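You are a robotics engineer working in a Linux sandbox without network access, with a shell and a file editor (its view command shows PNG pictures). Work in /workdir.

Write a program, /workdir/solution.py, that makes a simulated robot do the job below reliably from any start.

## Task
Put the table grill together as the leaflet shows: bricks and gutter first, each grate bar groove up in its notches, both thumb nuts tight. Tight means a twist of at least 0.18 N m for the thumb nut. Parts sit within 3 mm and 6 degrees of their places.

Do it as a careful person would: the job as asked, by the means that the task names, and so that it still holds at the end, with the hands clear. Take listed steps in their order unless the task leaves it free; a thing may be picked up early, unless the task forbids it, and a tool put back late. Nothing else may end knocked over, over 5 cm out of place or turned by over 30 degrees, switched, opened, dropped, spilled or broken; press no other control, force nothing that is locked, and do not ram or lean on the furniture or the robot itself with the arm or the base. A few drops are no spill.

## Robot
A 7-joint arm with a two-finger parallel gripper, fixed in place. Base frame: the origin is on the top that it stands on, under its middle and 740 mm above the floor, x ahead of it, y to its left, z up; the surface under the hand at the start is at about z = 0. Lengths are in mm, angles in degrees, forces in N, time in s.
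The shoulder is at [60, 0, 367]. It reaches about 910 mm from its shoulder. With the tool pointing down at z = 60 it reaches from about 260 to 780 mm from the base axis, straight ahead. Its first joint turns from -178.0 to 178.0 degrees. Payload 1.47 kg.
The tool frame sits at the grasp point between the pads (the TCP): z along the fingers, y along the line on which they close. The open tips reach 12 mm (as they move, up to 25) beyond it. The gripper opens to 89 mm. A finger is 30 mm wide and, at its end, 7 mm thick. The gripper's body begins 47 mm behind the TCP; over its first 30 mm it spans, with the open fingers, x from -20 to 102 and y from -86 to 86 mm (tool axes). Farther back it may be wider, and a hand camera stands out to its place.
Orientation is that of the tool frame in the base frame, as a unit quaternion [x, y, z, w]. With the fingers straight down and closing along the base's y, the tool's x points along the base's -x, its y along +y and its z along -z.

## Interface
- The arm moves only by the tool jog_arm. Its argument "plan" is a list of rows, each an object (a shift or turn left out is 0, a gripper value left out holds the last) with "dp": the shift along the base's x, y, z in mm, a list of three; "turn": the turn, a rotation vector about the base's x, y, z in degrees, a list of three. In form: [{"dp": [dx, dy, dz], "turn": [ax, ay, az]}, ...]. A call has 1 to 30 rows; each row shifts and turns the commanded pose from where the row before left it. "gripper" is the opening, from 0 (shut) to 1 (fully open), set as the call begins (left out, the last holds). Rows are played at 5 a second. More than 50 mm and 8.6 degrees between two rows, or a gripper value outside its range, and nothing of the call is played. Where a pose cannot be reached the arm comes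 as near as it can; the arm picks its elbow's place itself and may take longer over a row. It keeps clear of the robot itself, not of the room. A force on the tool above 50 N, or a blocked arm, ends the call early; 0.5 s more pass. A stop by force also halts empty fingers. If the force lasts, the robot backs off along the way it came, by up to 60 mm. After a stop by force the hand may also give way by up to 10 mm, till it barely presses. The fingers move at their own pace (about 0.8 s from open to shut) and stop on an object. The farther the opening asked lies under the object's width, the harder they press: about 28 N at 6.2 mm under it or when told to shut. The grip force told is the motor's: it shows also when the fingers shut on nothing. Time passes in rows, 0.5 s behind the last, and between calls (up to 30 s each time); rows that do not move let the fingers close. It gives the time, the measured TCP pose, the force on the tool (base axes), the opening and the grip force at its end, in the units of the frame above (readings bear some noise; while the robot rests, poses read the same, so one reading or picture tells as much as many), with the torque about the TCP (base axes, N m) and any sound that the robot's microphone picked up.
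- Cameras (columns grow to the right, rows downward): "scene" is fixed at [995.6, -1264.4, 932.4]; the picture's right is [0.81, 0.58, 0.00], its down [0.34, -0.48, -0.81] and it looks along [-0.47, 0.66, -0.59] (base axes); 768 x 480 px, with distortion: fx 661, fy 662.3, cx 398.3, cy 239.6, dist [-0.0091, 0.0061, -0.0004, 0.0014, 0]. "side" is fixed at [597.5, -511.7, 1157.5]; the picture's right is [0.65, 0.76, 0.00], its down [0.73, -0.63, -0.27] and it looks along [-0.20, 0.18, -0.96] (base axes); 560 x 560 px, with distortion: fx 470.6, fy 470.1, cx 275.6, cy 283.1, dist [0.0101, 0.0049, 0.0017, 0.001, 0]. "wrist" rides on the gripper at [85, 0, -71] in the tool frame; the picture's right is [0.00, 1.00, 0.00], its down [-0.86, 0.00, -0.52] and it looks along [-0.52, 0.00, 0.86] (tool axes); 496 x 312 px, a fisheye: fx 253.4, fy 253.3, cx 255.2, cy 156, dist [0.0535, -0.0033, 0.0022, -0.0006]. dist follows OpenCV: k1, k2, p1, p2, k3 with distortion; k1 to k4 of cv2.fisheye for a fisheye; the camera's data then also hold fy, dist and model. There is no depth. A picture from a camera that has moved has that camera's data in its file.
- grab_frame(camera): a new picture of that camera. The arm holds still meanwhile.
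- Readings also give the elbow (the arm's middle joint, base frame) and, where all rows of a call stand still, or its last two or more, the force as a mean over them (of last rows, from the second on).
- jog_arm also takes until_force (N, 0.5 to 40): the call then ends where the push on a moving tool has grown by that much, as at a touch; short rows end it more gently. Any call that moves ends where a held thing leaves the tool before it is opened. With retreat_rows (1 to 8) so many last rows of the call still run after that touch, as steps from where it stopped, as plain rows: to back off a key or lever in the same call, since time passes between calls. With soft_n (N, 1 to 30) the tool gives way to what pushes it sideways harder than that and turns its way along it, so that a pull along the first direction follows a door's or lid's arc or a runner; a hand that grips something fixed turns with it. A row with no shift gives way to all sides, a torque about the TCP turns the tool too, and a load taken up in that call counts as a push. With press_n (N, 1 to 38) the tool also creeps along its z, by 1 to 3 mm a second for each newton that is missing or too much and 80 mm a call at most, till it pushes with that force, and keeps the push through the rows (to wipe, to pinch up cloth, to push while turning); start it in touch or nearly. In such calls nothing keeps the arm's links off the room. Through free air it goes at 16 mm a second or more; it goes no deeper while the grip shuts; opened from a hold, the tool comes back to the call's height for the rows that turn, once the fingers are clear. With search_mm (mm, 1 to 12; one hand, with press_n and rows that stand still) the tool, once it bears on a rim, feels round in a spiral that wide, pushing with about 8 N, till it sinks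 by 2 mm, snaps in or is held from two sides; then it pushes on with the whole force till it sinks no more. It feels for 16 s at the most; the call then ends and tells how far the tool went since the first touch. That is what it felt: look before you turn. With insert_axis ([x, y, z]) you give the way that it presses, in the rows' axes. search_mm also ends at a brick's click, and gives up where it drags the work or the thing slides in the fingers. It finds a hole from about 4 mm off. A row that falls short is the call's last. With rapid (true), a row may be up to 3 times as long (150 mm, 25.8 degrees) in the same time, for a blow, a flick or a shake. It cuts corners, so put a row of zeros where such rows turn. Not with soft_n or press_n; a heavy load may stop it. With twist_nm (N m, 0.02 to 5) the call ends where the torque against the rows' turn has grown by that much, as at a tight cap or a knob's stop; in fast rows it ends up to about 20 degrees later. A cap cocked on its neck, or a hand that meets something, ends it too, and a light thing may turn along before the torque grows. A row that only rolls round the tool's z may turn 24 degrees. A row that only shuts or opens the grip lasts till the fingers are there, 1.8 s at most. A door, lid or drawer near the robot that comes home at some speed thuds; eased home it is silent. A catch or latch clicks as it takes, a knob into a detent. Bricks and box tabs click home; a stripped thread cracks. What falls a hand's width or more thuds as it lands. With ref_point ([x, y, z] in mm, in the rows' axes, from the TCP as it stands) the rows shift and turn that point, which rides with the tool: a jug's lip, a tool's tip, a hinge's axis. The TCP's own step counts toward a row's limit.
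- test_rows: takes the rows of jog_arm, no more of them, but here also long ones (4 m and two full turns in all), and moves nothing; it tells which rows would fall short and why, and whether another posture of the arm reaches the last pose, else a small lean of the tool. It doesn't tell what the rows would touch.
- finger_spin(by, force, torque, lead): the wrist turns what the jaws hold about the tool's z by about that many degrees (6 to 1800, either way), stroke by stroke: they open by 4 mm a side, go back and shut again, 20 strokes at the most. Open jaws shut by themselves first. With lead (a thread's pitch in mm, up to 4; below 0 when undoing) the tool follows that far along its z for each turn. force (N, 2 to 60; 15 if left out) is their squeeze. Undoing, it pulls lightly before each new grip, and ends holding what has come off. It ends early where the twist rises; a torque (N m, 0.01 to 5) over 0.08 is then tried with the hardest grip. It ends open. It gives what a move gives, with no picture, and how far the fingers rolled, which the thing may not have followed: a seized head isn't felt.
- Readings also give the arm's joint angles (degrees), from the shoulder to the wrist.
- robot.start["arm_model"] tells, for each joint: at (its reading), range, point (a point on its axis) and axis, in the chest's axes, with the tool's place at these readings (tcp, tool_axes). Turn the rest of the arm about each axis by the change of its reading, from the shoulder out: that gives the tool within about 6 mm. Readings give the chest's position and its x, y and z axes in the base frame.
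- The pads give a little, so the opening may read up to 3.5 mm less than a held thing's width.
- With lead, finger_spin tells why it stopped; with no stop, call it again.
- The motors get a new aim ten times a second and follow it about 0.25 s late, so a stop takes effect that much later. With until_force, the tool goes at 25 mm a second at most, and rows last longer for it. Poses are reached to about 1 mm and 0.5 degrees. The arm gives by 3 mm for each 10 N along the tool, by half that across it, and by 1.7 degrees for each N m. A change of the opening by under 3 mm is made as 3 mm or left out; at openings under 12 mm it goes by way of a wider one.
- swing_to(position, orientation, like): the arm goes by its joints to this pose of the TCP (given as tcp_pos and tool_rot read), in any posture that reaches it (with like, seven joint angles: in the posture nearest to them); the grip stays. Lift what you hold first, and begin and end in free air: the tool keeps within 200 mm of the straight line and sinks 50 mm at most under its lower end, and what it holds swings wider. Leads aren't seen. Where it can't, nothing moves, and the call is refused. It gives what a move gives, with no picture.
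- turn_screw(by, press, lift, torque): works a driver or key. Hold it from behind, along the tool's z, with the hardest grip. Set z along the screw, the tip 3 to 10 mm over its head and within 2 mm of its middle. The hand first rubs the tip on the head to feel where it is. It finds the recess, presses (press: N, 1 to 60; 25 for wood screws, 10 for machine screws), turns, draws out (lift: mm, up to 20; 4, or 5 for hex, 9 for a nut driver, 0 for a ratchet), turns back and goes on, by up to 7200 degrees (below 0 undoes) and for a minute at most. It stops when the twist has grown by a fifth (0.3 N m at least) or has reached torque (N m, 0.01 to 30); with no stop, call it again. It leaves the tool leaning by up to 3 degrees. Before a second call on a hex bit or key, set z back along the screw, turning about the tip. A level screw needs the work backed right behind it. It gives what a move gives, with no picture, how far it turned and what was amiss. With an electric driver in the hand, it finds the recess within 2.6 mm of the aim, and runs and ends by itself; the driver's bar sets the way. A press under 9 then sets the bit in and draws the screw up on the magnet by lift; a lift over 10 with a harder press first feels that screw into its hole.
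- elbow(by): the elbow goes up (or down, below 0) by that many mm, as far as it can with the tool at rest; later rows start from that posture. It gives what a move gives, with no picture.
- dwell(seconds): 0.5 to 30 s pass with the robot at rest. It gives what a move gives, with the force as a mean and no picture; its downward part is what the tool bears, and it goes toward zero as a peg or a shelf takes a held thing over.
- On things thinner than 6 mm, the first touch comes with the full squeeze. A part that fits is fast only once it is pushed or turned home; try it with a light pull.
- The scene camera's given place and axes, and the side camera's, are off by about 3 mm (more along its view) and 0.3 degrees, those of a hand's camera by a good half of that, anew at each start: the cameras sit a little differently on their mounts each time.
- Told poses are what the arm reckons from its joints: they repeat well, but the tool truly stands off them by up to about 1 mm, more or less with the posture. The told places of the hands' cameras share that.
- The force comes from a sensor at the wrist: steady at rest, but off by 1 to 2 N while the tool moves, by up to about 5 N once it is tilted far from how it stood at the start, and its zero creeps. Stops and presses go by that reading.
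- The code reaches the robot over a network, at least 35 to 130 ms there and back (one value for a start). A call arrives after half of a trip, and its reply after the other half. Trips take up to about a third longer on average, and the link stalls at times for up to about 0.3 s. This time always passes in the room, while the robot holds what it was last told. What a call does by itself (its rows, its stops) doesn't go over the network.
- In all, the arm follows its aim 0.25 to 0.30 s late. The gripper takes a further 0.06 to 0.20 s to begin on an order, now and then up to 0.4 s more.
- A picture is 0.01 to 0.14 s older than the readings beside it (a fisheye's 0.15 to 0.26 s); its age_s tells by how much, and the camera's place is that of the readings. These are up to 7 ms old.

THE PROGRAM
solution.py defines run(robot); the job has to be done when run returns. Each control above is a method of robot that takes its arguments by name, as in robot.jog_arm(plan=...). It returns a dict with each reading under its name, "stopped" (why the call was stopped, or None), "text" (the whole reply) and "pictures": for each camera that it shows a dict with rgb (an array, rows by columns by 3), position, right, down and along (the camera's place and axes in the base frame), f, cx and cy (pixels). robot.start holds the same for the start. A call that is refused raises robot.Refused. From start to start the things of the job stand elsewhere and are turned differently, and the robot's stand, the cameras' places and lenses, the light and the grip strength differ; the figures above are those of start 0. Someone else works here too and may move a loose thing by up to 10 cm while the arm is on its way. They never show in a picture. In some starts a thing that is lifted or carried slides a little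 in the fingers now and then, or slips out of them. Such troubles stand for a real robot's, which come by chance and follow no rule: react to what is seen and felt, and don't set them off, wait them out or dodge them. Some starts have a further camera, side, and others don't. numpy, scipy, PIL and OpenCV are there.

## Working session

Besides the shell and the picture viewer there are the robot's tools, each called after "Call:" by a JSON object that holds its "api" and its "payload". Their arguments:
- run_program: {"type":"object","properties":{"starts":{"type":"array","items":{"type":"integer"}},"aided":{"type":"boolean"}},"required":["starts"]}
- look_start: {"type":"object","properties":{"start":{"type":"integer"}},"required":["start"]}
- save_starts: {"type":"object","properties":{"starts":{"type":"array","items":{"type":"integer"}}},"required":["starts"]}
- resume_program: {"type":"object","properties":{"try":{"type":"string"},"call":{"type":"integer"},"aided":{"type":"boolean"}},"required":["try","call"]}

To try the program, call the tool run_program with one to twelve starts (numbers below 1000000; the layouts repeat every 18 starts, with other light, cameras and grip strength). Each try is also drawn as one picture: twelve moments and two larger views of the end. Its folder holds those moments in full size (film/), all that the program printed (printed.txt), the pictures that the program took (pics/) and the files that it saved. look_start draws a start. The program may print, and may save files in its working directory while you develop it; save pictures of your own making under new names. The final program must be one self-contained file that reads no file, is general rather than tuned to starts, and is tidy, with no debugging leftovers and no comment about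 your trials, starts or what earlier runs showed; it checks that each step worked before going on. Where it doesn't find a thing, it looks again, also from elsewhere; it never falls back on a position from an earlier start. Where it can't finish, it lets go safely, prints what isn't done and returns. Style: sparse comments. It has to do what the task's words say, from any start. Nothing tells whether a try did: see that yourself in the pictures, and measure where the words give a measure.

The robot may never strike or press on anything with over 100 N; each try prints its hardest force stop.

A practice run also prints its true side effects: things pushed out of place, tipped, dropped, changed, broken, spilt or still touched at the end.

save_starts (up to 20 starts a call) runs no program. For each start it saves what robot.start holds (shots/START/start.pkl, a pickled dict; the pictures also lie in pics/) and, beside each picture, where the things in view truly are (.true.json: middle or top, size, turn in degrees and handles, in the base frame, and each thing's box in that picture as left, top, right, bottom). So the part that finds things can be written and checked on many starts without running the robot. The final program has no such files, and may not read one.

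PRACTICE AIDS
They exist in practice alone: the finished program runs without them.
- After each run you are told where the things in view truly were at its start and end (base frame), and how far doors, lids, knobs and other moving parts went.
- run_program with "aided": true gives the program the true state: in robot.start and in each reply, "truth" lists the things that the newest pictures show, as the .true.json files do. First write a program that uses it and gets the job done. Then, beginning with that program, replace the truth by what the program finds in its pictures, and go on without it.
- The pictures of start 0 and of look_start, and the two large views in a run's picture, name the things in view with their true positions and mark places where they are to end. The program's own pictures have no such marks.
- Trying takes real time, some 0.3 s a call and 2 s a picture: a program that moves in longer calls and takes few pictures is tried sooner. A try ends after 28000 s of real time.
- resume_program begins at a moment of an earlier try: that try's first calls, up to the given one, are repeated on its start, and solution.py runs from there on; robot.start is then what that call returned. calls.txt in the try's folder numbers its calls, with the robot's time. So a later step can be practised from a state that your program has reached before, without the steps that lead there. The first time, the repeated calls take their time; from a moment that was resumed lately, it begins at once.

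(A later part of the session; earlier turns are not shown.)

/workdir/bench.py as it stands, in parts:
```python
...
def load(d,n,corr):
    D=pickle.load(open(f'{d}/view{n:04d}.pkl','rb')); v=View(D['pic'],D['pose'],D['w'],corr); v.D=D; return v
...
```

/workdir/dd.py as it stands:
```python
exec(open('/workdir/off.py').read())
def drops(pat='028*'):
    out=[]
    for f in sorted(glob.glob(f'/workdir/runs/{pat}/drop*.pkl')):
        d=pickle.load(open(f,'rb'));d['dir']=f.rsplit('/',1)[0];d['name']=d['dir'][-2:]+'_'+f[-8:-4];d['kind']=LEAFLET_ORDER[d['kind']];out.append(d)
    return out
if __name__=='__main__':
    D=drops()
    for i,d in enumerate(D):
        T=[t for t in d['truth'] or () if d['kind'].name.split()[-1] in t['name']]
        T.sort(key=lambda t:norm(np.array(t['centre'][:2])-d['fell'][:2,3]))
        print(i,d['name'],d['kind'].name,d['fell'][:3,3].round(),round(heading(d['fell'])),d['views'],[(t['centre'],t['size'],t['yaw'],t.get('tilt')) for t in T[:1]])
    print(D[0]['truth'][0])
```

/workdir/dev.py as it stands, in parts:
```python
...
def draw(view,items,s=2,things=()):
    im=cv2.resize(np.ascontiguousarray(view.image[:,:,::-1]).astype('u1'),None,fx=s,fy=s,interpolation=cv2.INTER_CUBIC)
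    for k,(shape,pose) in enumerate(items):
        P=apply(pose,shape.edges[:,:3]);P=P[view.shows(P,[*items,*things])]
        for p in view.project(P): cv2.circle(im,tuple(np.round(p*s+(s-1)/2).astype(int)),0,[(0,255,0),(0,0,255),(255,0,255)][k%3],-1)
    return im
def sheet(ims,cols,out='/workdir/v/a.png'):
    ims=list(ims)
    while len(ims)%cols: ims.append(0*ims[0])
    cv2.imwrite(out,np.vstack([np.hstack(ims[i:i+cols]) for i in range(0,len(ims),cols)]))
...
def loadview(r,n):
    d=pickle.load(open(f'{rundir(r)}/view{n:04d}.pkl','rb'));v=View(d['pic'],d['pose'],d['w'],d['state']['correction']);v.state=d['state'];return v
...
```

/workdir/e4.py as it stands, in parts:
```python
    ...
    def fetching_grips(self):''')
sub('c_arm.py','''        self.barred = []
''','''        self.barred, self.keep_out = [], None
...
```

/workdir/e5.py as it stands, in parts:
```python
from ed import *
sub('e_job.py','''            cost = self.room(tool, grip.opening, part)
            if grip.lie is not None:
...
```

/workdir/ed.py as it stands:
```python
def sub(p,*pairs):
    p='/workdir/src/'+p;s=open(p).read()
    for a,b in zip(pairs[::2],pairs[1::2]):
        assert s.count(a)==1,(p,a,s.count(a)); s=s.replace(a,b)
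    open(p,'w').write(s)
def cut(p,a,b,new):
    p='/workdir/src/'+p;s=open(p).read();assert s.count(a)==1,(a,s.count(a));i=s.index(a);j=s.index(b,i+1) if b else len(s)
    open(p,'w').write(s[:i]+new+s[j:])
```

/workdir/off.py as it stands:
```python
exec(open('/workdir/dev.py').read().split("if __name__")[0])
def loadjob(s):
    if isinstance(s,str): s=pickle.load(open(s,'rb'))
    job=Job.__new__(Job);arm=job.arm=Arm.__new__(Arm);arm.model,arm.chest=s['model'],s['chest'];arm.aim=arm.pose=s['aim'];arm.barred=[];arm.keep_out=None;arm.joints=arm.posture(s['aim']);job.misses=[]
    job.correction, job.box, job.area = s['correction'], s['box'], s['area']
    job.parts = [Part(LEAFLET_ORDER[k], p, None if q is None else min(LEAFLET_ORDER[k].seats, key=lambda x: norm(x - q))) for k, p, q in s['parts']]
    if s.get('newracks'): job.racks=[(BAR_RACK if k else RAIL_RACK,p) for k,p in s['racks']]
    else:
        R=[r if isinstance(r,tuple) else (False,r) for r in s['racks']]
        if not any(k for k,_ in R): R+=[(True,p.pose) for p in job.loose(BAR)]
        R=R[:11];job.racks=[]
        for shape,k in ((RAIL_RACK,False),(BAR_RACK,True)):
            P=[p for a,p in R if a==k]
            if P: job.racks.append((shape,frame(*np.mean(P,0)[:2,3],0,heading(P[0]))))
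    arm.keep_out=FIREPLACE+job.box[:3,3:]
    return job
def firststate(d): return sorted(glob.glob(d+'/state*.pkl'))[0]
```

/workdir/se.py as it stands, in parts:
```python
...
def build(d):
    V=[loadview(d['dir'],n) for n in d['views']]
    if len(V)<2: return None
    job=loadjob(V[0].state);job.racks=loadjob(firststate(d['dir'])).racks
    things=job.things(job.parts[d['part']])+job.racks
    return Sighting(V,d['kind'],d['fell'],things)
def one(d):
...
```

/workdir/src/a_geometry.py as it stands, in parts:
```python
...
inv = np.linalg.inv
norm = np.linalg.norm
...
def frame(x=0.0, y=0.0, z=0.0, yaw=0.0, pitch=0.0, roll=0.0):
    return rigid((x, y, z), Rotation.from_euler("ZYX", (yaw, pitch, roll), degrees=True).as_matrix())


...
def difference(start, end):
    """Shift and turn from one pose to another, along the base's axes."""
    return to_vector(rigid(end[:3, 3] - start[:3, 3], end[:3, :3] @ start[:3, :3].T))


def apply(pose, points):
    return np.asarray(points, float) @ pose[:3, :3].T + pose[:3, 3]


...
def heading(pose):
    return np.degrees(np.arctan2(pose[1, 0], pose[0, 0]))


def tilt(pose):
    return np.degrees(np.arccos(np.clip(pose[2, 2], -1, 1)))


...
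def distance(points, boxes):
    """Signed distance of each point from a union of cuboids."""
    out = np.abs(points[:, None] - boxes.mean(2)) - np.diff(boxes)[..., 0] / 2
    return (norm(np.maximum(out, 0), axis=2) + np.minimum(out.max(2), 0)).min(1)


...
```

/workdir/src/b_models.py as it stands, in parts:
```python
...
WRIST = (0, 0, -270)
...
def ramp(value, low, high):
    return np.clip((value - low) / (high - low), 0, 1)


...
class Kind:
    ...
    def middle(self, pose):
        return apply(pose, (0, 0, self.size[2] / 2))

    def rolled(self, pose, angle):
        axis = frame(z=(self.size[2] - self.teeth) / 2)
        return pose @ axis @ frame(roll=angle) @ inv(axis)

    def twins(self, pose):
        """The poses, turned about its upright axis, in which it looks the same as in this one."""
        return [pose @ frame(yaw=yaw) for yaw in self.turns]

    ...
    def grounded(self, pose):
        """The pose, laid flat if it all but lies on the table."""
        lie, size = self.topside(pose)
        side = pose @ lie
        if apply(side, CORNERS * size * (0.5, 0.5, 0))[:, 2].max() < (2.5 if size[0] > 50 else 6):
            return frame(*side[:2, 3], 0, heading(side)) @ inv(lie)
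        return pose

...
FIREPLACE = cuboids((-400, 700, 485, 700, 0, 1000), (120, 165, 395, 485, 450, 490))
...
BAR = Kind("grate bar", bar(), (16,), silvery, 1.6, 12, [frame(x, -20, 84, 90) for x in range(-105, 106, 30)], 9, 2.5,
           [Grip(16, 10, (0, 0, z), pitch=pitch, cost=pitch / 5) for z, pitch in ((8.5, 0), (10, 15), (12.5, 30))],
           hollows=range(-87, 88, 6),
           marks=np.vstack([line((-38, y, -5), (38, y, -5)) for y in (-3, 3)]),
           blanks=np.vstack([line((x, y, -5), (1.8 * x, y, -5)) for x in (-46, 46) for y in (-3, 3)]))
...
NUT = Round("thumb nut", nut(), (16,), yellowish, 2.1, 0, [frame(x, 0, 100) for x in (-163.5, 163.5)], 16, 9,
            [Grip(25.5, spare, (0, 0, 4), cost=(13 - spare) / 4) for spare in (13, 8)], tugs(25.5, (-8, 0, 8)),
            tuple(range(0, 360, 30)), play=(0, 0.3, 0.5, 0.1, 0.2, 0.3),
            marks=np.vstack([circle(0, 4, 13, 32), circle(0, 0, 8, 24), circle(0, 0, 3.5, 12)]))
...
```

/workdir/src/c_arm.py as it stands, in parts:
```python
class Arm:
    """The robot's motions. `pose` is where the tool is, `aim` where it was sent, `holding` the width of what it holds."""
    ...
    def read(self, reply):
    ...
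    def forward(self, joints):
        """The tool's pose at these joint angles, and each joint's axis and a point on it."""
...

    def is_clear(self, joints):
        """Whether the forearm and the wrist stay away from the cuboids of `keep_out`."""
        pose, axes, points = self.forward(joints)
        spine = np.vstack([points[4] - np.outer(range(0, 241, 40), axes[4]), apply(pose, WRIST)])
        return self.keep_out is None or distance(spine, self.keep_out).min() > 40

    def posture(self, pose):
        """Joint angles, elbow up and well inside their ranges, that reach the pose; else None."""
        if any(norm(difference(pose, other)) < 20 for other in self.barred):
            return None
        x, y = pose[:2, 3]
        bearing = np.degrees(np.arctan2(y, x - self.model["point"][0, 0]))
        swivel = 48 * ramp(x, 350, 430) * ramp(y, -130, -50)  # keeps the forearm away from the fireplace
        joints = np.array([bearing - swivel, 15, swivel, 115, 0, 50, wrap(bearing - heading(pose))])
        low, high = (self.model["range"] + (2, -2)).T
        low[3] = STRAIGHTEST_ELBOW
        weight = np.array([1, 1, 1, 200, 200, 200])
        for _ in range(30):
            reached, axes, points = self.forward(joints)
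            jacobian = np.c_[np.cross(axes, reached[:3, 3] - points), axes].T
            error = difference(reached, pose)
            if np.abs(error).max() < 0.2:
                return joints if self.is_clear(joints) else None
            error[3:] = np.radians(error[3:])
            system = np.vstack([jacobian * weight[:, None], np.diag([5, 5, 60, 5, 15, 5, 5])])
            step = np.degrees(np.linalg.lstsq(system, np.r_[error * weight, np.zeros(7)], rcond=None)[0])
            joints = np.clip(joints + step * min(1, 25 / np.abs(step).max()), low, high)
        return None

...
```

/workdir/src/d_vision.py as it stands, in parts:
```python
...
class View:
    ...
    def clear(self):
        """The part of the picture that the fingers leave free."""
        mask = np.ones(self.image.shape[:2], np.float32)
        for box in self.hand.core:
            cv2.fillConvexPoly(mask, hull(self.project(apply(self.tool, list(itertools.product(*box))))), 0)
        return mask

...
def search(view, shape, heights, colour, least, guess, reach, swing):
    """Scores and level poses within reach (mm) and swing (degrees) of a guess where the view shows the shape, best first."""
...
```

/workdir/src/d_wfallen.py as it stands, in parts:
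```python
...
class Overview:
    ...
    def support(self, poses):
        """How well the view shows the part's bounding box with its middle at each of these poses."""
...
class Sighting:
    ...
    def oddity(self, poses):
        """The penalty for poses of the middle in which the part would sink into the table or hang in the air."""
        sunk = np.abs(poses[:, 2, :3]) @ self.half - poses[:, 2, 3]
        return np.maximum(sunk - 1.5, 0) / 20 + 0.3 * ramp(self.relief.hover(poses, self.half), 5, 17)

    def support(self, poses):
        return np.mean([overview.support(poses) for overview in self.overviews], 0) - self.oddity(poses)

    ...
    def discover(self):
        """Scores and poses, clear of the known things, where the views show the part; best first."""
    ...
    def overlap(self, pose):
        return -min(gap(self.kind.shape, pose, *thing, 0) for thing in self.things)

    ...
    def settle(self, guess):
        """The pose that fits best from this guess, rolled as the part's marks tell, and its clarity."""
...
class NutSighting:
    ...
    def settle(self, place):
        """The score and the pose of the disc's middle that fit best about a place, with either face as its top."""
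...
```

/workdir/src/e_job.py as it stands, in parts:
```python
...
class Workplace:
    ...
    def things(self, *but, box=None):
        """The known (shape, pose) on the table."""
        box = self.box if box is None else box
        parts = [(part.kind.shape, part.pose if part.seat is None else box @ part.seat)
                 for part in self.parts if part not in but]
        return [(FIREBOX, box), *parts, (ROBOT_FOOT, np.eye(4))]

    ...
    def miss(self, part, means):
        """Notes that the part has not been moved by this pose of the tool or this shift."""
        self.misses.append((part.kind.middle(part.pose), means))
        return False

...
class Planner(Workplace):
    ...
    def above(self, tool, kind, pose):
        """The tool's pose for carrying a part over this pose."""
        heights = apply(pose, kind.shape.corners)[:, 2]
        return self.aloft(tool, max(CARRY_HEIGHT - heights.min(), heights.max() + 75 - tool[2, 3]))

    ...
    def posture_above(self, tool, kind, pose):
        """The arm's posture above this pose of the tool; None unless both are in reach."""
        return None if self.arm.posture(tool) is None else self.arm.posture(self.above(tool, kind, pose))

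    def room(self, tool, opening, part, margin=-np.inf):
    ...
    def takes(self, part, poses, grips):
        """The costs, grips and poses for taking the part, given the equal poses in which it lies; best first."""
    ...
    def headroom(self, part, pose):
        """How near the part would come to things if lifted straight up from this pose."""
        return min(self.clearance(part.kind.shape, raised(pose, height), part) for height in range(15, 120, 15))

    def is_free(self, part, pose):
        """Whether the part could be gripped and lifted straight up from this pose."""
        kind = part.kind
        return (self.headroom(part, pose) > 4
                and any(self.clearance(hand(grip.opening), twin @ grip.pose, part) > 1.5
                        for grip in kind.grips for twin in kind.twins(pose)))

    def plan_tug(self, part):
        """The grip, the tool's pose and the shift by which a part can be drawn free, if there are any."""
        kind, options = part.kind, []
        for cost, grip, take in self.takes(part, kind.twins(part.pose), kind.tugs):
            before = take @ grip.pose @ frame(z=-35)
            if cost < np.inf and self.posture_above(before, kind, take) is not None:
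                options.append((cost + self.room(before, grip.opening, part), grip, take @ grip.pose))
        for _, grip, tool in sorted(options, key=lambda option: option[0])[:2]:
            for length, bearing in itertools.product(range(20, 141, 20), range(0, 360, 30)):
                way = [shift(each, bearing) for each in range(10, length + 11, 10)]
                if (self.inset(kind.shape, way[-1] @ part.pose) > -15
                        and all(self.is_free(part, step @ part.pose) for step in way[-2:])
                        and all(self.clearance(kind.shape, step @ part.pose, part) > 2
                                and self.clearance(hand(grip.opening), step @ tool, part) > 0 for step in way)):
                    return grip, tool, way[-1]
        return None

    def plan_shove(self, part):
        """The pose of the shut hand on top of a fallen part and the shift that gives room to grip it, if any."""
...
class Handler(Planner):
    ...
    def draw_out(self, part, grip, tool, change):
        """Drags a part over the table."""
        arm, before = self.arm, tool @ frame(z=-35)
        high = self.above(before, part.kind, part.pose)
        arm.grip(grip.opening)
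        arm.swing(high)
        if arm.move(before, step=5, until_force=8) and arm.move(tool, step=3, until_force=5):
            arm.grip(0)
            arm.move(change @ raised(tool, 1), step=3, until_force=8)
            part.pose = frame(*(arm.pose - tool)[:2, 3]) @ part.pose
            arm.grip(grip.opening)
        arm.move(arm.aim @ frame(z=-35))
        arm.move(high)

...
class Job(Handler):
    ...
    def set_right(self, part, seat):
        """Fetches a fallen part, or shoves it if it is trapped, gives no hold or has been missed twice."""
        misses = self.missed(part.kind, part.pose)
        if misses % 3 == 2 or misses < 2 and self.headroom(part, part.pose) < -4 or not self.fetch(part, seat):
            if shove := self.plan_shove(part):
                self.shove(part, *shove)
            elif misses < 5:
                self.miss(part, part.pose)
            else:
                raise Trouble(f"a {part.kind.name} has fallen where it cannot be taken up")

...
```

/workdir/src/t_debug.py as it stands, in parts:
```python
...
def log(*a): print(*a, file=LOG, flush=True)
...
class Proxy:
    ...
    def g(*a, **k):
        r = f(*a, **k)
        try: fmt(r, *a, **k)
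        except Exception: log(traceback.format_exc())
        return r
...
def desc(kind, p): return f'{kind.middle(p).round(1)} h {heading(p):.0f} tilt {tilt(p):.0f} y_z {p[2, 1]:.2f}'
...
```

```bash
cd /workdir && cat > lean.py <<'EOF'
"""lean.py RUNGLOB: where the arm was when it leant"""
import sys,glob,re,pickle
exec("".join(open(f).read() for f in sorted(glob.glob('/workdir/src/[a-e]_*.py'))))
np.set_printoptions(precision=0,suppress=True,linewidth=200)
for d in sorted(sum((glob.glob(f'/workdir/runs/{p}*') for p in sys.argv[1].split(',')),[])):
    try: L=open(d+'/log.txt').read().split('\n')
    except OSError: continue
    st=sorted(glob.glob(d+'/state*.pkl'))
    if not st: continue
    s=pickle.load(open(st[0],'rb'));arm=Arm.__new__(Arm);arm.model=s['model'];arm.chest=s['chest'];arm.barred=[];arm.keep_out=None
    J=None;done=None
    for l in L:
        m=re.search(r'J=\[(.*?)\]',l)
        if m: J=np.array(m.group(1).split(),float)
        if 'leant' in l and done is not J:
            done=J;p=np.array(eval(re.search(r'p=(\[.*?\])',l).group(1)))
            T=arm.forward(J)[0];T[:3,3]=p;j=J.copy()
            for _ in range(30):
                R,A,P=arm.forward(j);e=difference(R,T);e[3:]=np.radians(e[3:]);w=np.array([1,1,1,200,200,200])
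                j=j+np.degrees(np.linalg.pinv(np.c_[np.cross(A,R[:3,3]-P),A].T*w[:,None])@(e*w))*.5
            R,A,P=arm.forward(j);b=s['box'][:3,3]
            spine=np.vstack([P[4]-np.outer(range(0,241,40),A[4]),apply(R,WRIST)]);ko=FIREPLACE+s['box'][:3,3:]
            print(d[-11:],l.split()[0],re.search(r'the (\w+) leant.*?(\d+) N',l).groups(),'j',j,'tilt %.0f'%(180-tilt(R)),'rel P4',P[4]-b,'P5',P[5]-b,'W',apply(R,WRIST)-b,'fore',spine[6]-b,'face %.0f crank %.0f'%(distance(spine,ko[:1]).min(),distance(spine,ko[1:]).min()))
EOF
python lean.py 02,03,04
```

```text
034_start44 #1023 ('wrist', '26') j [-43. -27.  62. 152.  35.  60. 156.] tilt 13 rel P4 [ 68. 427. 450.] P5 [ 68. 427. 450.] W [147. 414. 455.] fore [-104.  452.  615.] face 33 crank -5
034_start46 #1681 ('wrist', '22') j [  -8.   16.   14.  141.   12.   52. -111.] tilt 31 rel P4 [ 85. 325. 351.] P5 [ 85. 325. 351.] W [163. 320. 333.] fore [ -8. 301. 571.] face 160 crank 105
/041_start1 #457 ('forearm', '57') j [ -1.  43.  -4. 105. -32.  59. 127.] tilt 37 rel P4 [279. 285. 299.] P5 [279. 285. 299.] W [351. 310. 280.] fore [150. 305. 501.] face 175 crank 91
/041_start1 #531 ('forearm', '57') j [ -2.  38.  -4. 110. -34.  51. 125.] tilt 31 rel P4 [259. 280. 314.] P5 [259. 280. 314.] W [332. 311. 303.] fore [134. 301. 518.] face 174 crank 98
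/041_start1 #735 ('forearm', '6') j [ -4.  36. -11. 127. -88.  19. 156.] tilt 30 rel P4 [172. 229. 271.] P5 [172. 229. 271.] W [193. 305. 261.] fore [107. 269. 499.] face 180 crank 127
/041_start2 #243 ('forearm', '28') j [  2.  43.  -3. 111. -30.  67. 137.] tilt 47 rel P4 [282. 299. 272.] P5 [282. 299. 272.] W [348. 322. 235.] fore [177. 309. 487.] face 163 crank 87
/041_start2 #277 ('wrist', '46') j [ -8.  56.  -2. 148.  22. -82.  12.] tilt 60 rel P4 [ 24. 273. 141.] P5 [ 24. 273. 141.] W [ 47. 275. 217.] fore [122. 263. 360.] face 210 crank 160
```

```bash
cd /workdir && ls runs/041_start2/film runs/041_start1/film | head -30; ls shots | head -40 | tr '\n' ' '; ls shots/2/pics shots/1/pics; cat > /tmp/m.py <<'EOF'
import cv2,glob,numpy as np
ims=[cv2.imread(glob.glob(f'/workdir/shots/{s}/pics/*scene.png')[0]) for s in (1,2,8,10)]
cv2.imwrite('/workdir/v/a.png',np.vstack([np.hstack(ims[:2]),np.hstack(ims[2:])]))
EOF
rm -f v/a.png; python /tmp/m.py
```

```text
runs/041_start1/film:
00_0s.png
01_51s.png
02_106s.png
03_173s.png
04_277s.png
05_425s.png
06_685s.png
07_844s.png
08_1047s.png
09_1293s.png
10_1589s.png
11_1887s.png

runs/041_start2/film:
00_0s.png
01_46s.png
02_96s.png
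03_141s.png
04_226s.png
05_313s.png
06_488s.png
07_669s.png
08_825s.png
09_964s.png
10_1188s.png
11_1364s.png
0 1 10 11 12 13 14 15 16 17 2 3 4 5 6 7 8 9 shots/1/pics:
000_scene.json
000_scene.png
000_scene.true.json
000_side.json
000_side.png
000_side.true.json
000_wrist.json
000_wrist.png
000_wrist.true.json

shots/2/pics:
000_scene.json
000_scene.png
000_scene.true.json
000_side.json
000_side.png
000_side.true.json
000_wrist.json
000_wrist.png
000_wrist.true.json
```

View /workdir/v/a.png

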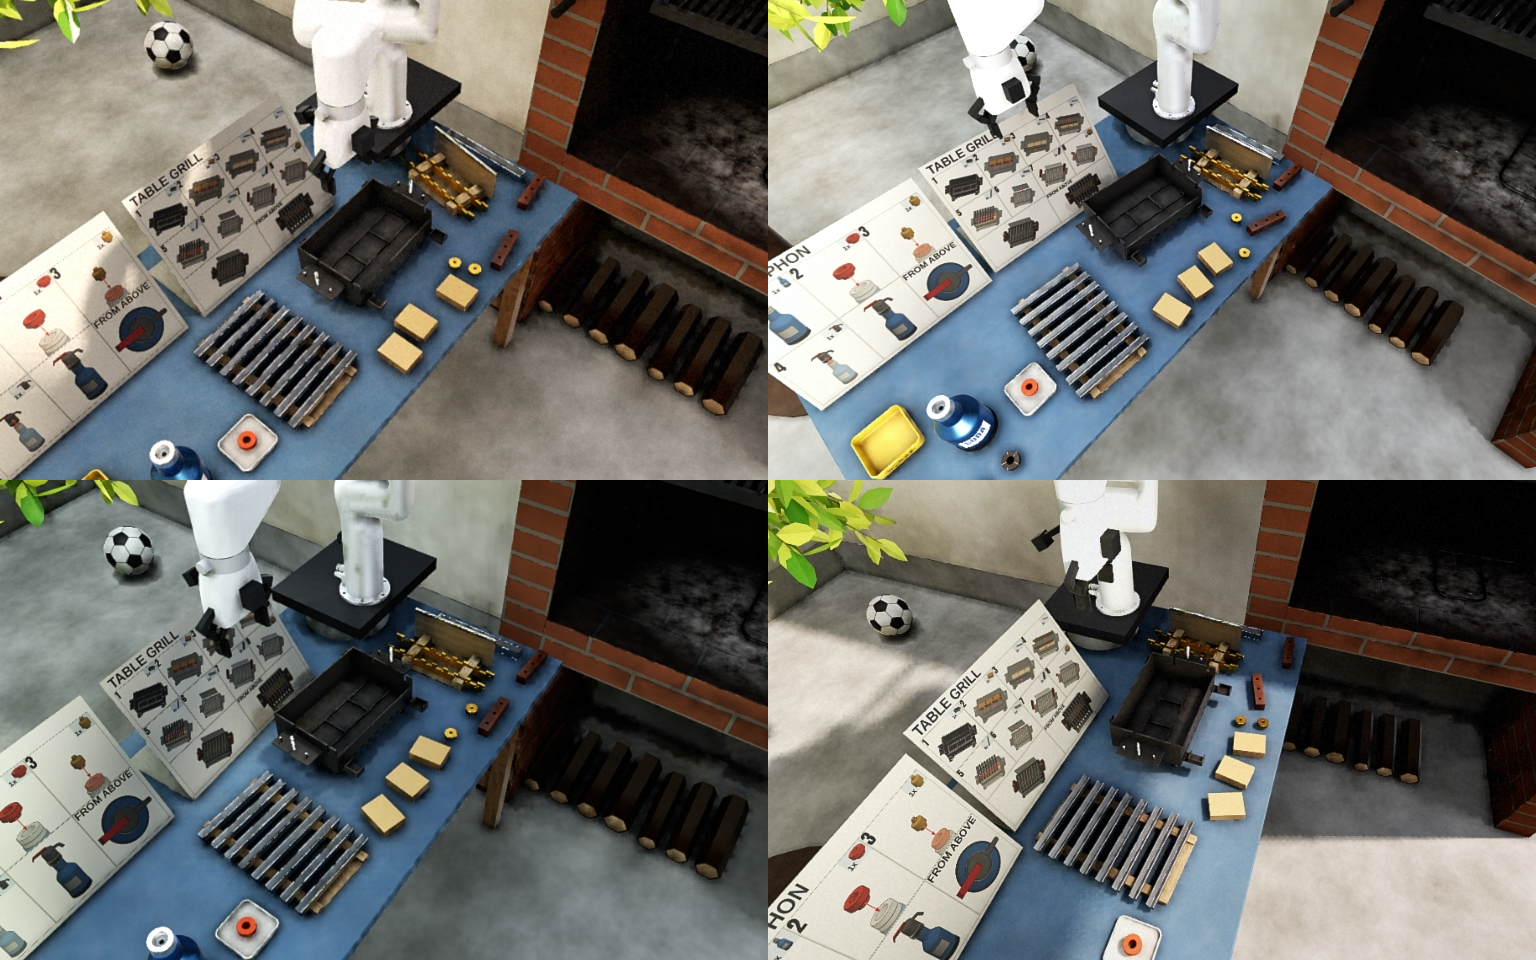

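```bash
cd /workdir && cat > lean2.py <<'EOF'
import sys,glob,re,pickle
exec("".join(open(f).read() for f in sorted(glob.glob('/workdir/src/[a-e]_*.py'))))
np.set_printoptions(precision=0,suppress=True,linewidth=200)
rows=[]
for d in sorted(sum((glob.glob(f'/workdir/runs/{p}*') for p in sys.argv[1].split(',')),[])):
    try: L=open(d+'/log.txt').read().split('\n')
    except OSError: continue
    st=sorted(glob.glob(d+'/state*.pkl'))
    if not st: continue
    s=pickle.load(open(st[0],'rb'));arm=Arm.__new__(Arm);arm.model=s['model'];arm.chest=s['chest'];arm.barred=[];arm.keep_out=None
    J=None;last=None;ko=FIREPLACE+s['box'][:3,3:];b=s['box'][:3,3]
    for l in L:
        m=re.search(r'J=\[(.*?)\]',l)
        if m: J=np.array(m.group(1).split(),float);j=J.copy();T0=arm.forward(J)[0]
        q=re.search(r' p=(\[.*?\])',l)
        if not q or J is None: continue
        p=np.array(eval(q.group(1)))
        if p[1]<-220 or (last is not None and norm(p-last)<15 and 'leant' not in l): continue
        last=p;T=T0.copy();T[:3,3]=p
        for _ in range(6):
            R,A,P=arm.forward(j);e=difference(R,T);e[3:]=np.radians(e[3:]);w=np.array([1,1,1,200,200,200])
            j=j+np.degrees(np.linalg.pinv(np.c_[np.cross(A,R[:3,3]-P),A].T*w[:,None])@(e*w))*.7
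        R,A,P=arm.forward(j)
        ax=np.array([A[4],A[3],np.cross(A[4],A[3])])
        c=min(ko[1].T[[0,1]][:,0:1].ravel())
        tip=np.array([ko[1,0].mean(),ko[1,1,0],ko[1,2].mean()])
        rows.append((d[-11:],l.split()[0],'forearm leant' in l,ax@(tip-P[4]),j.copy(),ax@(P[3]-P[4])))
pickle.dump(rows,open('/tmp/rows.pkl','wb'))
print(rows[0][5],len(rows))
near=[r for r in rows if -380<r[3][0]<30 and norm(r[3][1:])<125]
near.sort(key=lambda r:norm(r[3][1:]));seen=set()
for r in near:
    k=(r[0],r[2],tuple((r[3]/30).round()))
    if k not in seen and (r[2] or len(seen)<45): seen.add(k);print(r[0],r[1],'LEANT' if r[2] else '',r[3],r[4])
EOF
python lean2.py 032,036,037,038,039,041
```

```text
[-343.   -0.  -77.] 1825
039_start57 #113  [-179.   16.   45.] [  4.  23.   1. 149.  74.  21. -70.]
039_start57 #111  [-178.   13.   59.] [  3.  21.   2. 153.  80.  20. -76.]
039_start56 #1240  [-27.  52.  31.] [-55.  -1.  61. 144.  35.  39.  73.]
039_start57 #937  [-44.  61.  -2.] [-55.   3.  51. 141.  19.  40.  38.]
/041_start3 #62  [-45.  64.  -6.] [-58.   4.  54. 140.  18.  41.  40.]
038_start48 #198  [-175.   10.   65.] [  3.  24.   0. 148.  73.  21. -67.]
038_start51 #328  [17. 36. 56.] [-16. -14.  18. 153.  46.  52.  57.]
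039_start57 #115  [-139.   19.   65.] [  6.  15.  -2. 153.  64.  24. -60.]
/041_start2 #59  [-23.  58.  36.] [-36.  -2.  41. 145.  31.  39.  71.]
038_start51 #333  [-151.   35.   61.] [-15.  20.  21. 149.  65.  26.  31.]
038_start51 #372  [-34.  71.   5.] [ -16.    1.   12.  141.   28.   60. -144.]
039_start55 #1107  [-14.  58.  42.] [-49.   2.  52. 142.  29.  41.  62.]
/041_start1 #62  [-15.  59.  42.] [-50.   3.  52. 142.  29.  40.  62.]
039_start57 #928  [-51.  72. -10.] [-48.   5.  43. 139.  17.  40.  38.]
038_start51 #802  [-7. 73.  3.] [ -44.   -8.   38.  143.   16.   50. -138.]
/041_start3 #53  [-52.  73. -13.] [-51.   6.  46. 138.  16.  41.  40.]
/041_start1 #324  [-290.   75.  -22.] [ -0.  56.  -2.  91. -29.  83. 152.]
038_start51 #329  [-119.   35.   72.] [-15.  13.  20. 152.  60.  30.  37.]
038_start51 #480  [ 2. 38. 72.] [-19. -12.  20. 155.  41.  44. -34.]
038_start51 #486  [-172.   38.   73.] [-18.  23.  25. 154.  77.  14. -74.]
039_start57 #938  [-42.  83.   6.] [-56.  -1.  48. 144.  17.  40.  29.]
038_start51 #461  [-169.   36.   75.] [-19.  23.  27. 154.  78.  12. -73.]
039_start54 #1279  [-26.  83.  14.] [-47.   7.  51. 138.   8.  38.  86.]
038_start48 #200  [-135.   14.   83.] [  5.  15.  -3. 152.  62.  24. -57.]
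039_start56 #1151  [ 13.  84. -11.] [-50. -16.  47. 141.  14.  52. 124.]
/041_start0 #53  [-27.  85.  14.] [-44.   7.  48. 137.   9.  38. -96.]
/041_start0 #421  [ 2. 86. 13.] [-49.  -6.  50. 140.  12.  44. -88.]
038_start51 #321  [-52.  75. -45.] [ -48.   11.   47.  129.   12.   54. -126.]
038_start48 #196  [-177.    6.   88.] [  2.  21.   2. 155.  84.  19. -78.]
/041_start2 #50  [-31.  80.  37.] [-34.  -1.  35. 146.  30.  38.  68.]
/041_start3 #279  [-16.  81. -37.] [-53.  -8.  44. 137.   9.  49. -87.]
/041_start1 #330  [-260.   85.  -25.] [ -1.  50.  -3.  99. -30.  81. 151.]
039_start56 #1208  [-32.  83.  33.] [-33.  -1.  33. 146.  30.  39.  69.]
039_start59 #1496  [-21.  89.  12.] [ -44.   14.   47.  131.    4.   39. -117.]
039_start57 #109  [-126.   16.   89.] [  5.  10.  -0. 159.  65.  23. -60.]
039_start57 #124  [-176.    0.   91.] [ 12.  17.  -5. 162.  93.  23. -87.]
/041_start5 #59  [-21.  92.   7.] [-46.  15.  49. 130.   1.  40.  64.]
038_start51 #240  [-19.  89. -23.] [ -45.   -3.   37.  137.    2.   45. -132.]
/041_start2 #243 LEANT [-243.   86.  -38.] [  2.  43.  -3. 111. -30.  67. 137.]
038_start51 #488  [-146.   27.   90.] [-17.  16.  24. 157.  71.  18. -66.]
/041_start1 #457 LEANT [-226.   91.  -26.] [ -1.  43.  -4. 105. -32.  59. 127.]
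/041_start5 #347  [-256.   95.    5.] [ -1.  50.  -2. 104. -59.  64. 150.]
039_start55 #1098  [-29.  91.  36.] [-45.   6.  43. 141.  26.  40.  59.]
/041_start1 #331  [-174.   85.  -49.] [ -1.  35.  -3. 102. -30.  91. 146.]
/041_start1 #531 LEANT [-203.   97.  -23.] [ -2.  38.  -4. 110. -34.  51. 125.]
```

```bash
cd /workdir && python - <<'EOF'
from ed import *
cut('c_arm.py','    def is_clear(self, joints):','    def posture(self, pose):','''    def spine(self, joints):
        """Points within the wrist, the forearm and the housing at its side."""
        pose, axes, points = self.forward(joints)
        forearm = points[4] - np.outer(range(0, 321, 40), axes[4])
        return np.vstack([apply(pose, WRIST), forearm[:7], forearm[5:] + 70 * axes[3] + 30 * np.cross(axes[3], axes[4])])

    def is_clear(self, joints):
        return self.keep_out is None or distance(self.spine(joints), self.keep_out).min() > 40

''')
sub('c_arm.py','''        swivel = 48 * ramp(x, 350, 430) * ramp(y, -130, -50)  # keeps the forearm away from the fireplace
''','''        far_x, far_y = np.maximum((x, y), apply(pose, WRIST)[:2])
        swivel = 48 * ramp(far_x, 350, 430) * ramp(far_y, -130, -50)  # keeps the forearm away from the fireplace
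''')
sub('e_job.py','''        """The arm's posture above this pose of the tool; None unless both are in reach."""
        return None if self.arm.posture(tool) is None else self.arm.posture(self.above(tool, kind, pose))
''','''        """The arm's posture above this pose of the tool; None unless both are in reach with the wrist clear."""
        joints = self.arm.posture(tool)
        if joints is None or any(distance(apply(inv(at), self.arm.spine(joints)), shape.bounds).min() < 65
                                 for shape, at in self.things()):
            return None
        return self.arm.posture(self.above(tool, kind, pose))
''')
sub('e_job.py','''        for cost, grip, take in self.takes(part, kind.twins(part.pose), kind.tugs):
''','''        upright = kind.rolled(part.pose, 180) if kind is NUT and tilt(part.pose) > 90 else part.pose
        for cost, grip, take in self.takes(part, kind.twins(upright), kind.tugs if tilt(upright) < 1 else ()):
''','''            if all(self.is_free(part, step @ part.pose) for step in way[-2:])''' if 0 else '''and all(self.is_free(part, step @ part.pose) for step in way[-2:])''','''and all(self.is_free(part, step @ upright) for step in way[-2:])''')
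sub('e_job.py','''        """Fetches a fallen part, or shoves it if it is trapped, gives no hold or has been missed twice."""''','''        """Fetches a fallen part, or moves it along if it is trapped, gives no hold or has been missed twice."""''','''            if shove := self.plan_shove(part):
''','''            if misses < 3 and (tug := self.plan_tug(part)):
                self.draw_out(part, *tug)
            elif shove := self.plan_shove(part):
''','''        high = self.above(before, part.kind, part.pose)
        arm.grip(grip.opening)
''','''        high = self.above(before, part.kind, part.pose)
        self.miss(part, tool)
        arm.grip(grip.opening)
''')
EOF
cat fp.py; cat sr.py; cat vw.py; sed -n 1,40p se.py | cut -c1-220
```

```text
"""fp.py run:call ... : offline set_right on a stored sighting"""
import os
os.environ['OMP_NUM_THREADS']=os.environ['OPENBLAS_NUM_THREADS']='1'
exec(open('/workdir/off.py').read())
def one(a):
    r,n=a.split(':');r=r.replace('_','_start');d=pickle.load(open(f'runs/{r}/drop{int(n):04d}.pkl','rb'));kind=LEAFLET_ORDER[d['kind']]
    job=loadjob(loadview(r,d['views'][0]).state);job.racks=loadjob(firststate('runs/'+r)).racks;part=job.parts[d['part']];part.pose=kind.grounded(d['found']);out=[]
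    B=inv(job.box);t0=time.time()
    def transfer(part,plan):
        tool=plan.take@plan.grip.pose;out.append(f'T cost {plan.grip.cost:.1f} room {job.room(tool,plan.grip.opening,part):.1f} lean {180-tilt(tool):.0f} -> t{tilt(plan.goal):.0f}');part.pose=job.box@plan.goal;return True
    job.transfer=transfer;job.hover=lambda *a:None;job.fill=lambda s,p,plan:out.append(f'FILL {kind.rescues.index(plan.grip)}')
    job.shove=lambda part,tool,ch:out.append(f'SHOVE at {apply(B,tool[:3,3]).round()} by {(B[:3,:3]@ch[:3,3]).round()}')
    s=f'{a} {kind.name[-5:]} {apply(B,kind.middle(part.pose)).round()} t{tilt(part.pose):.0f} head {job.headroom(part,part.pose):.0f} '
    try:
        if job.is_settled(part): out.append('settled')
        else: job.set_right(part,job.vacant(kind)[0])
    except Trouble as e: out.append(str(e))
    return s+'; '.join(out)+f' {time.time()-t0:.0f}s'
from multiprocessing import Pool
with Pool(2) as p: print(*p.map(one,sys.argv[1:],1),sep='\n')
"""sr.py run:call ...: Sighting.result offline"""
exec(open("/workdir/se.py").read().split("def one(d)")[0])
def one(a):
    r,n=a.split(':');d=next(d for d in drops(r.replace('_','_start')) if int(d['name'][3:])==int(n));S=build(d);t0=time.time();kind=d['kind'];L=[]
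    st=S.settle
    def settle(p):
        q=st(p);L.append(f'{q[1]:.2f}/t{tilt(q[0]):.0f}');return q
    S.settle=settle;p=S.result()
    if p is None: return f'{a} none {L}'
    t=truthof(d,p);return f"{a} {kind.middle(p).round()} t{tilt(p):.0f} "+(f"e{norm(np.array(t['centre'])-kind.middle(p)):.0f}/t{t['tilt']}" if t else '')+f' {L} {time.time()-t0:.0f}s'
from multiprocessing import Pool
with Pool(2) as p: print(*p.map(one,sys.argv[1:],1),sep='\n')
"""vw.py run:call ... : the whole views of sightings with the found pose"""
exec(open('/workdir/off.py').read())
ims=[]
for a in sys.argv[1:]:
    r,n=a.split(':');r=r.replace('_','_start');d=pickle.load(open(f'runs/{r}/drop{int(n):04d}.pkl','rb'));kind=LEAFLET_ORDER[d['kind']]
    row=[draw(loadview(r,k),[(kind.shape,d['found'])] if d['found'] is not False else [],1) for k in d['views']]
    ims+=row+[0*row[0]]*(3-len(row))
sheet(ims,3)
"""se.py PATS [kindfilter]: re-run sightings offline"""
import os,sys
os.environ['OMP_NUM_THREADS']=os.environ['OPENBLAS_NUM_THREADS']='1'
exec(open('/workdir/dd.py').read().split("if __name__")[0]); cv2.setNumThreads(1)
def truthof(d,p):
    kind=d['kind'];T=[t for t in d['truth'] or () if kind.name.split()[-1] in t['name']]
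    return min(T,key=lambda t:norm(np.array(t['centre'])-kind.middle(p)),default=None)
def build(d):
    V=[loadview(d['dir'],n) for n in d['views']]
    if len(V)<2: return None
    job=loadjob(V[0].state);job.racks=loadjob(firststate(d['dir'])).racks
    things=job.things(job.parts[d['part']])+job.racks
    return Sighting(V,d['kind'],d['fell'],things)
def one(d):
    t0=time.time();S=build(d);kind=d['kind'];key=d['dir'].split('/')[-1].replace('start','')+':'+d['name'][3:].lstrip('0')
    if S is None: return key,None,key+' few views'
    F=S.discover()
    if not F: return key,None,f'{key} {kind.name[-6:]} none'
    p,c=S.settle([p for _,p in F[:2]]);t=truthof(d,p);m=kind.middle(p)
    e=t and norm(np.array(t['centre'])-m);old=d['found']
    s=f"{key} {kind.name[-6:]} {F[0][0]:.2f}+{c:.2f} {m.round().astype(int)} t{tilt(p):.0f} ov{S.overlap(p):.0f}"+(f" e{e:.0f}/t{t['tilt']}" if t else '')+(' old none' if old is False else f" old d{norm(kind.middle(old)-
    return key,(p if F[0][0]+c>1.05 else None),s
if __name__=='__main__':
    import multiprocessing as mp
    D=[];seen=set()
    for pat in sys.argv[1].split(','):
        for d in drops(pat+'*'):
            if len(sys.argv)>2 and not any(k in d['kind'].name for k in sys.argv[2].split(',')): continue
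            k=(d['dir'],d['kind'].name,tuple((d['fell'][:3,3]/12).round()))
            if k not in seen: seen.add(k);D.append(d)
    R=mp.Pool(2).map(one,D,1);pickle.dump({k:p for k,p,_ in R},open('/workdir/se.pkl','wb'))
    open('/workdir/se.txt','w').write('\n'.join(s for _,_,s in R)+'\n');print(len(R))
```

```bash
cd /workdir && python dr.py 039_start57,039_start59 x | cut -c1-400; ls runs/039_start57 | grep drop | tr '\n' ' '; echo; ls runs/039_start59 | grep drop | head -20 | tr '\n' ' '
```

```text
039_start57
  XX  <F0.55> 359:bar S(292,-515,8,t90) S S S S S S S S  it cannot be taken up
  XX  <F0.66> 667:bar s*9 S(43,-120,64,t22)? S(46,-77,27,t137)? s*6 no grate bar was found
039_start59
  ok  <F1.00> 232:bar S(225,-618,36,t15)? s S(403,-323,62,t44)? s s S S(228,-620,34,t23)? t s S S s s S S
  ok  <slip> 445:bar S(397,-638,19,t11) T S(497,-305,13,t0) <F0.65> 497:bar s s S(415,-284,60,t99)? s*3 S s*6
  XX  1234:bar s*8 no grate bar was found
  XX  <slip> 1552:nut S(585,-103,8,t0) S z-1  nut did not get tight
  XX  <F0.13> 1653:nut S(486,-111,8,t0) S z-1  nut did not get tight
failed, ok [5, 12]
drop0220.pkl drop0230.pkl drop0259.pkl drop0321.pkl drop0369.pkl drop0379.pkl drop0389.pkl drop0399.pkl drop0409.pkl drop0419.pkl drop0429.pkl drop0439.pkl drop0449.pkl drop0521.pkl drop0567.pkl drop0577.pkl drop0606.pkl drop0677.pkl drop0687.pkl drop0697.pkl drop0707.pkl drop0717.pkl drop0727.pkl drop0737.pkl drop0747.pkl drop0757.pkl drop0767.pkl drop0774.pkl drop0781.pkl drop0791.pkl drop0795.pkl drop0805.pkl drop0815.pkl drop0825.pkl drop0902.pkl drop0949.pkl drop0997.pkl 
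drop0092.pkl drop0102.pkl drop0242.pkl drop0252.pkl drop0262.pkl drop0272.pkl drop0282.pkl drop0292.pkl drop0302.pkl drop0323.pkl drop0333.pkl drop0343.pkl drop0353.pkl drop0363.pkl drop0373.pkl drop0383.pkl drop0455.pkl drop0484.pkl drop0507.pkl drop0517.pkl 
```

```bash
cd /workdir && rm -f v/a.png; python vw.py 039_57:379 039_57:677 039_59:242
```

```text
(no output)
```

View /workdir/v/a.png

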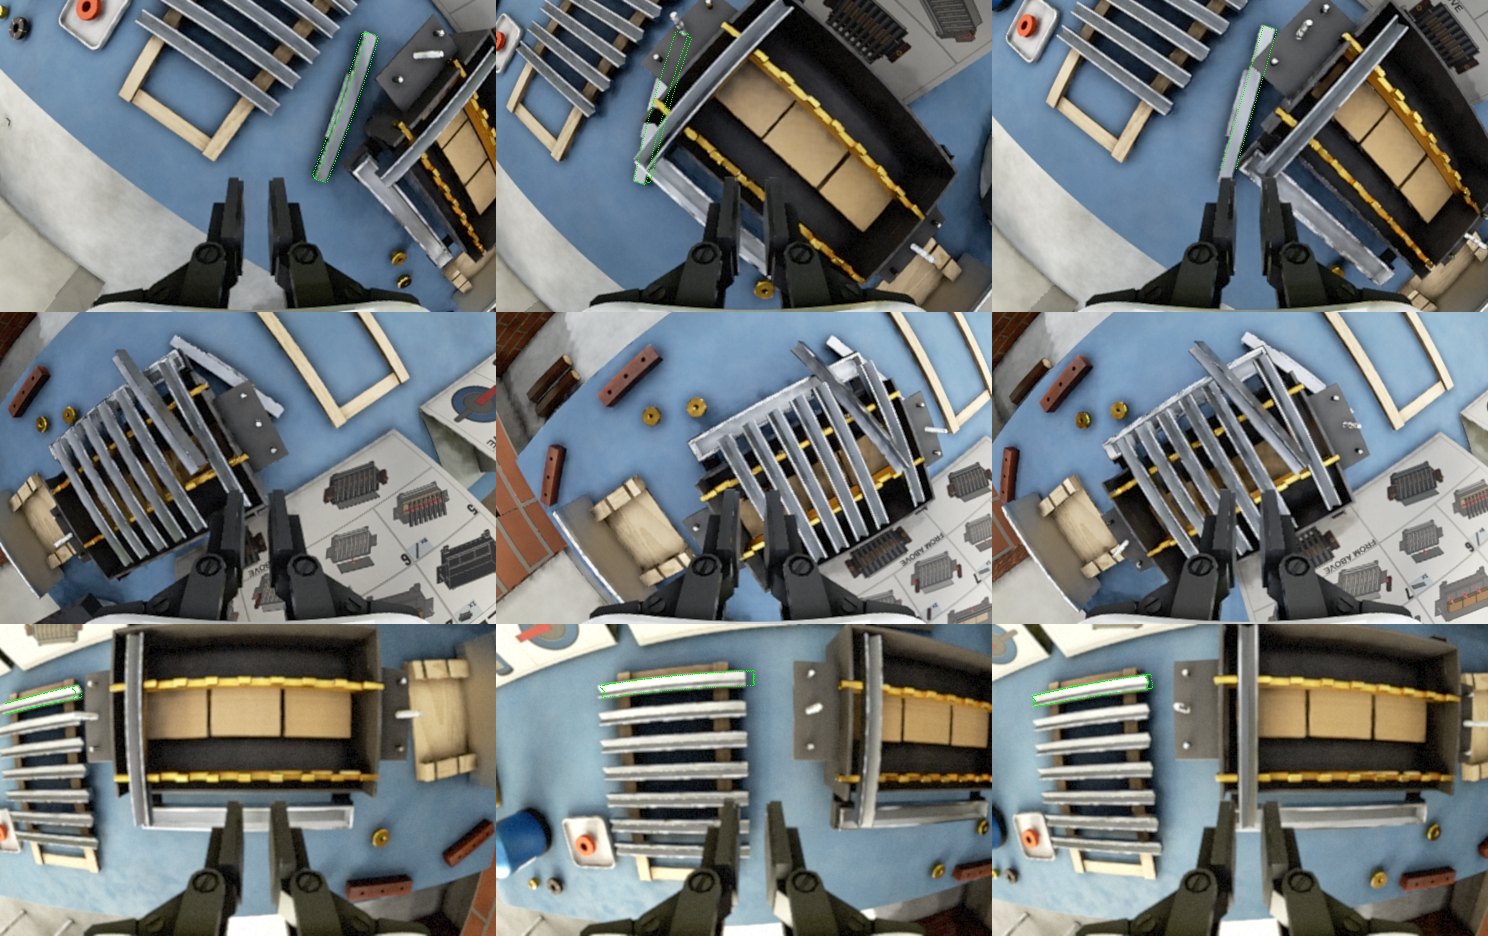

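```bash
cd /workdir && cat > t.py <<'EOF'
exec(open("/workdir/se.py").read().split("def one(d)")[0])
r='039_start57';d=pickle.load(open(f'runs/{r}/drop0379.pkl','rb'));kind=BAR
job=loadjob(loadview(r,d['views'][0]).state);job.racks=loadjob(firststate('runs/'+r)).racks;part=job.parts[d['part']];part.pose=kind.grounded(d['found'])
B=inv(job.box);print(apply(B,apply(part.pose,[(-95,0,8),(95,0,8)])),job.headroom(part,part.pose))
for name,G in (('tip',kind.tipping_grips),('fetch',kind.fetching_grips)):
    T=job.takes(part,[part.pose],G)
    print(name,[(round(c,1),round(180-tilt(t@g.pose)),job.posture_above(t@g.pose,kind,t) is not None) for c,g,t in T[:14] if c<np.inf])
print(job.plan_shove(part))
for a in ('039_57:677','039_59:242'):
    r,n=a.split(':');d=next(d for d in drops(r.replace('_','_start')) if int(d['name'][3:])==int(n));S=build(d)
    print(a,len(S.things),[(t['centre'],t['yaw'],t['tilt']) for t in d['truth'] if 'bar' in t['name'] and t['centre'][2]>50 and t['centre'][2]!=90], 'guess',S.guess[:3,3])
    for s,p in S.discover()[:4]:
        q,c=S.settle(p);print('  %.2f'%s,desc(BAR,p) if 0 else BAR.middle(p).round(),'%.0f'%heading(p),'-> %.2f'%c,BAR.middle(q).round(),'%.0f t%.0f'%(heading(q),tilt(q)))
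EOF
python t.py
```

```text
[[-113.81 -165.84    8.07]
 [-195.42    5.73    8.07]] -3.0695228918295925
tip []
fetch []
None
039_57:677 22 [([297.0, -433.0, 91.0], -73.0, 35)] guess [ 280.83 -422.63  207.7 ]
  0.70 [ 294. -521.   11.] 22 -> 0.74 [ 293. -520.   10.] 21 t114
  0.61 [ 292. -515.   33.] -162 -> 0.61 [ 292. -514.   26.] -159 t72
  0.50 [ 345. -499.   10.] -157 -> 0.25 [ 346. -500.   10.] -159 t63
039_59:242 22 [] guess [ 300.1  -416.85  167.7 ]
  0.64 [ 259. -614.   33.] -94 -> 0.69 [ 261. -614.   47.] -94 t9
  0.61 [ 298. -417.   98.] 174 -> 0.74 [ 300. -417.   94.] 174 t11
  0.61 [ 225. -616.   42.] -95 -> 0.84 [ 225. -618.   36.] -95 t15
```

```bash
cd /workdir && cat > t.py <<'EOF'
exec(open("/workdir/se.py").read().split("def one(d)")[0])
r,n='039_57',677;d=next(d for d in drops(r.replace('_','_start')) if int(d['name'][3:])==int(n));S=build(d)
print([t for t in d['truth'] if 'bar' in t['name'] and t['centre'][2]==91])
rng=np.random.default_rng(0)
best=[]
for yaw in (-73+90,-73):
  P=np.array([frame(*(np.array([297,-433,91])+rng.normal(0,4,3)),yaw+rng.normal(0,3),rng.uniform(-45,45),rng.uniform(0,90)) for _ in range(20000)])
  s=np.mean([o.support(P) for o in S.overviews],0);i=s.argmax();p=P[i]
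  print(yaw,s[i],[o.support(P[i:i+1])[0].round(2) for o in S.overviews],S.oddity(P[i:i+1]),p[:3,3].round(),p[:3,0].round(2),S.overlap(p@inv(S.middle)))
  q,c=S.settle(p@inv(S.middle));print(c,BAR.middle(q).round(),q[:3,0].round(2),tilt(q));best.append(q)
sheet([draw(v,[(BAR.shape,best[0])],2)[:420,100:800] for v in S.views],3)
EOF
rm -f v/a.png; python t.py
```

```text
[{'name': 'grate bar', 'centre': [297.0, -433.0, 91.0], 'size': [16.0, 190.0, 21.0], 'yaw': -73.0, 'tilt': 35, 'foot_top_z': [53.0, 129.0]}]
17 0.35812604 [np.float32(0.35), np.float32(0.42), np.float32(0.3)] [0.] [ 292. -425.   98.] [ 0.98  0.13 -0.11] 7.4365458138197
0.4860178784833838 [ 291. -426.   94.] [ 0.98  0.15 -0.16] 16.087609661292497
-73 0.07829479 [np.float32(0.27), np.float32(0.04), np.float32(-0.07)] [0.] [ 299. -422.   88.] [ 0.29 -0.94  0.19] 7.235286222886479
0.2650212805023041 [ 301. -427.   84.] [ 0.32 -0.91  0.26] 119.75590788724337
```

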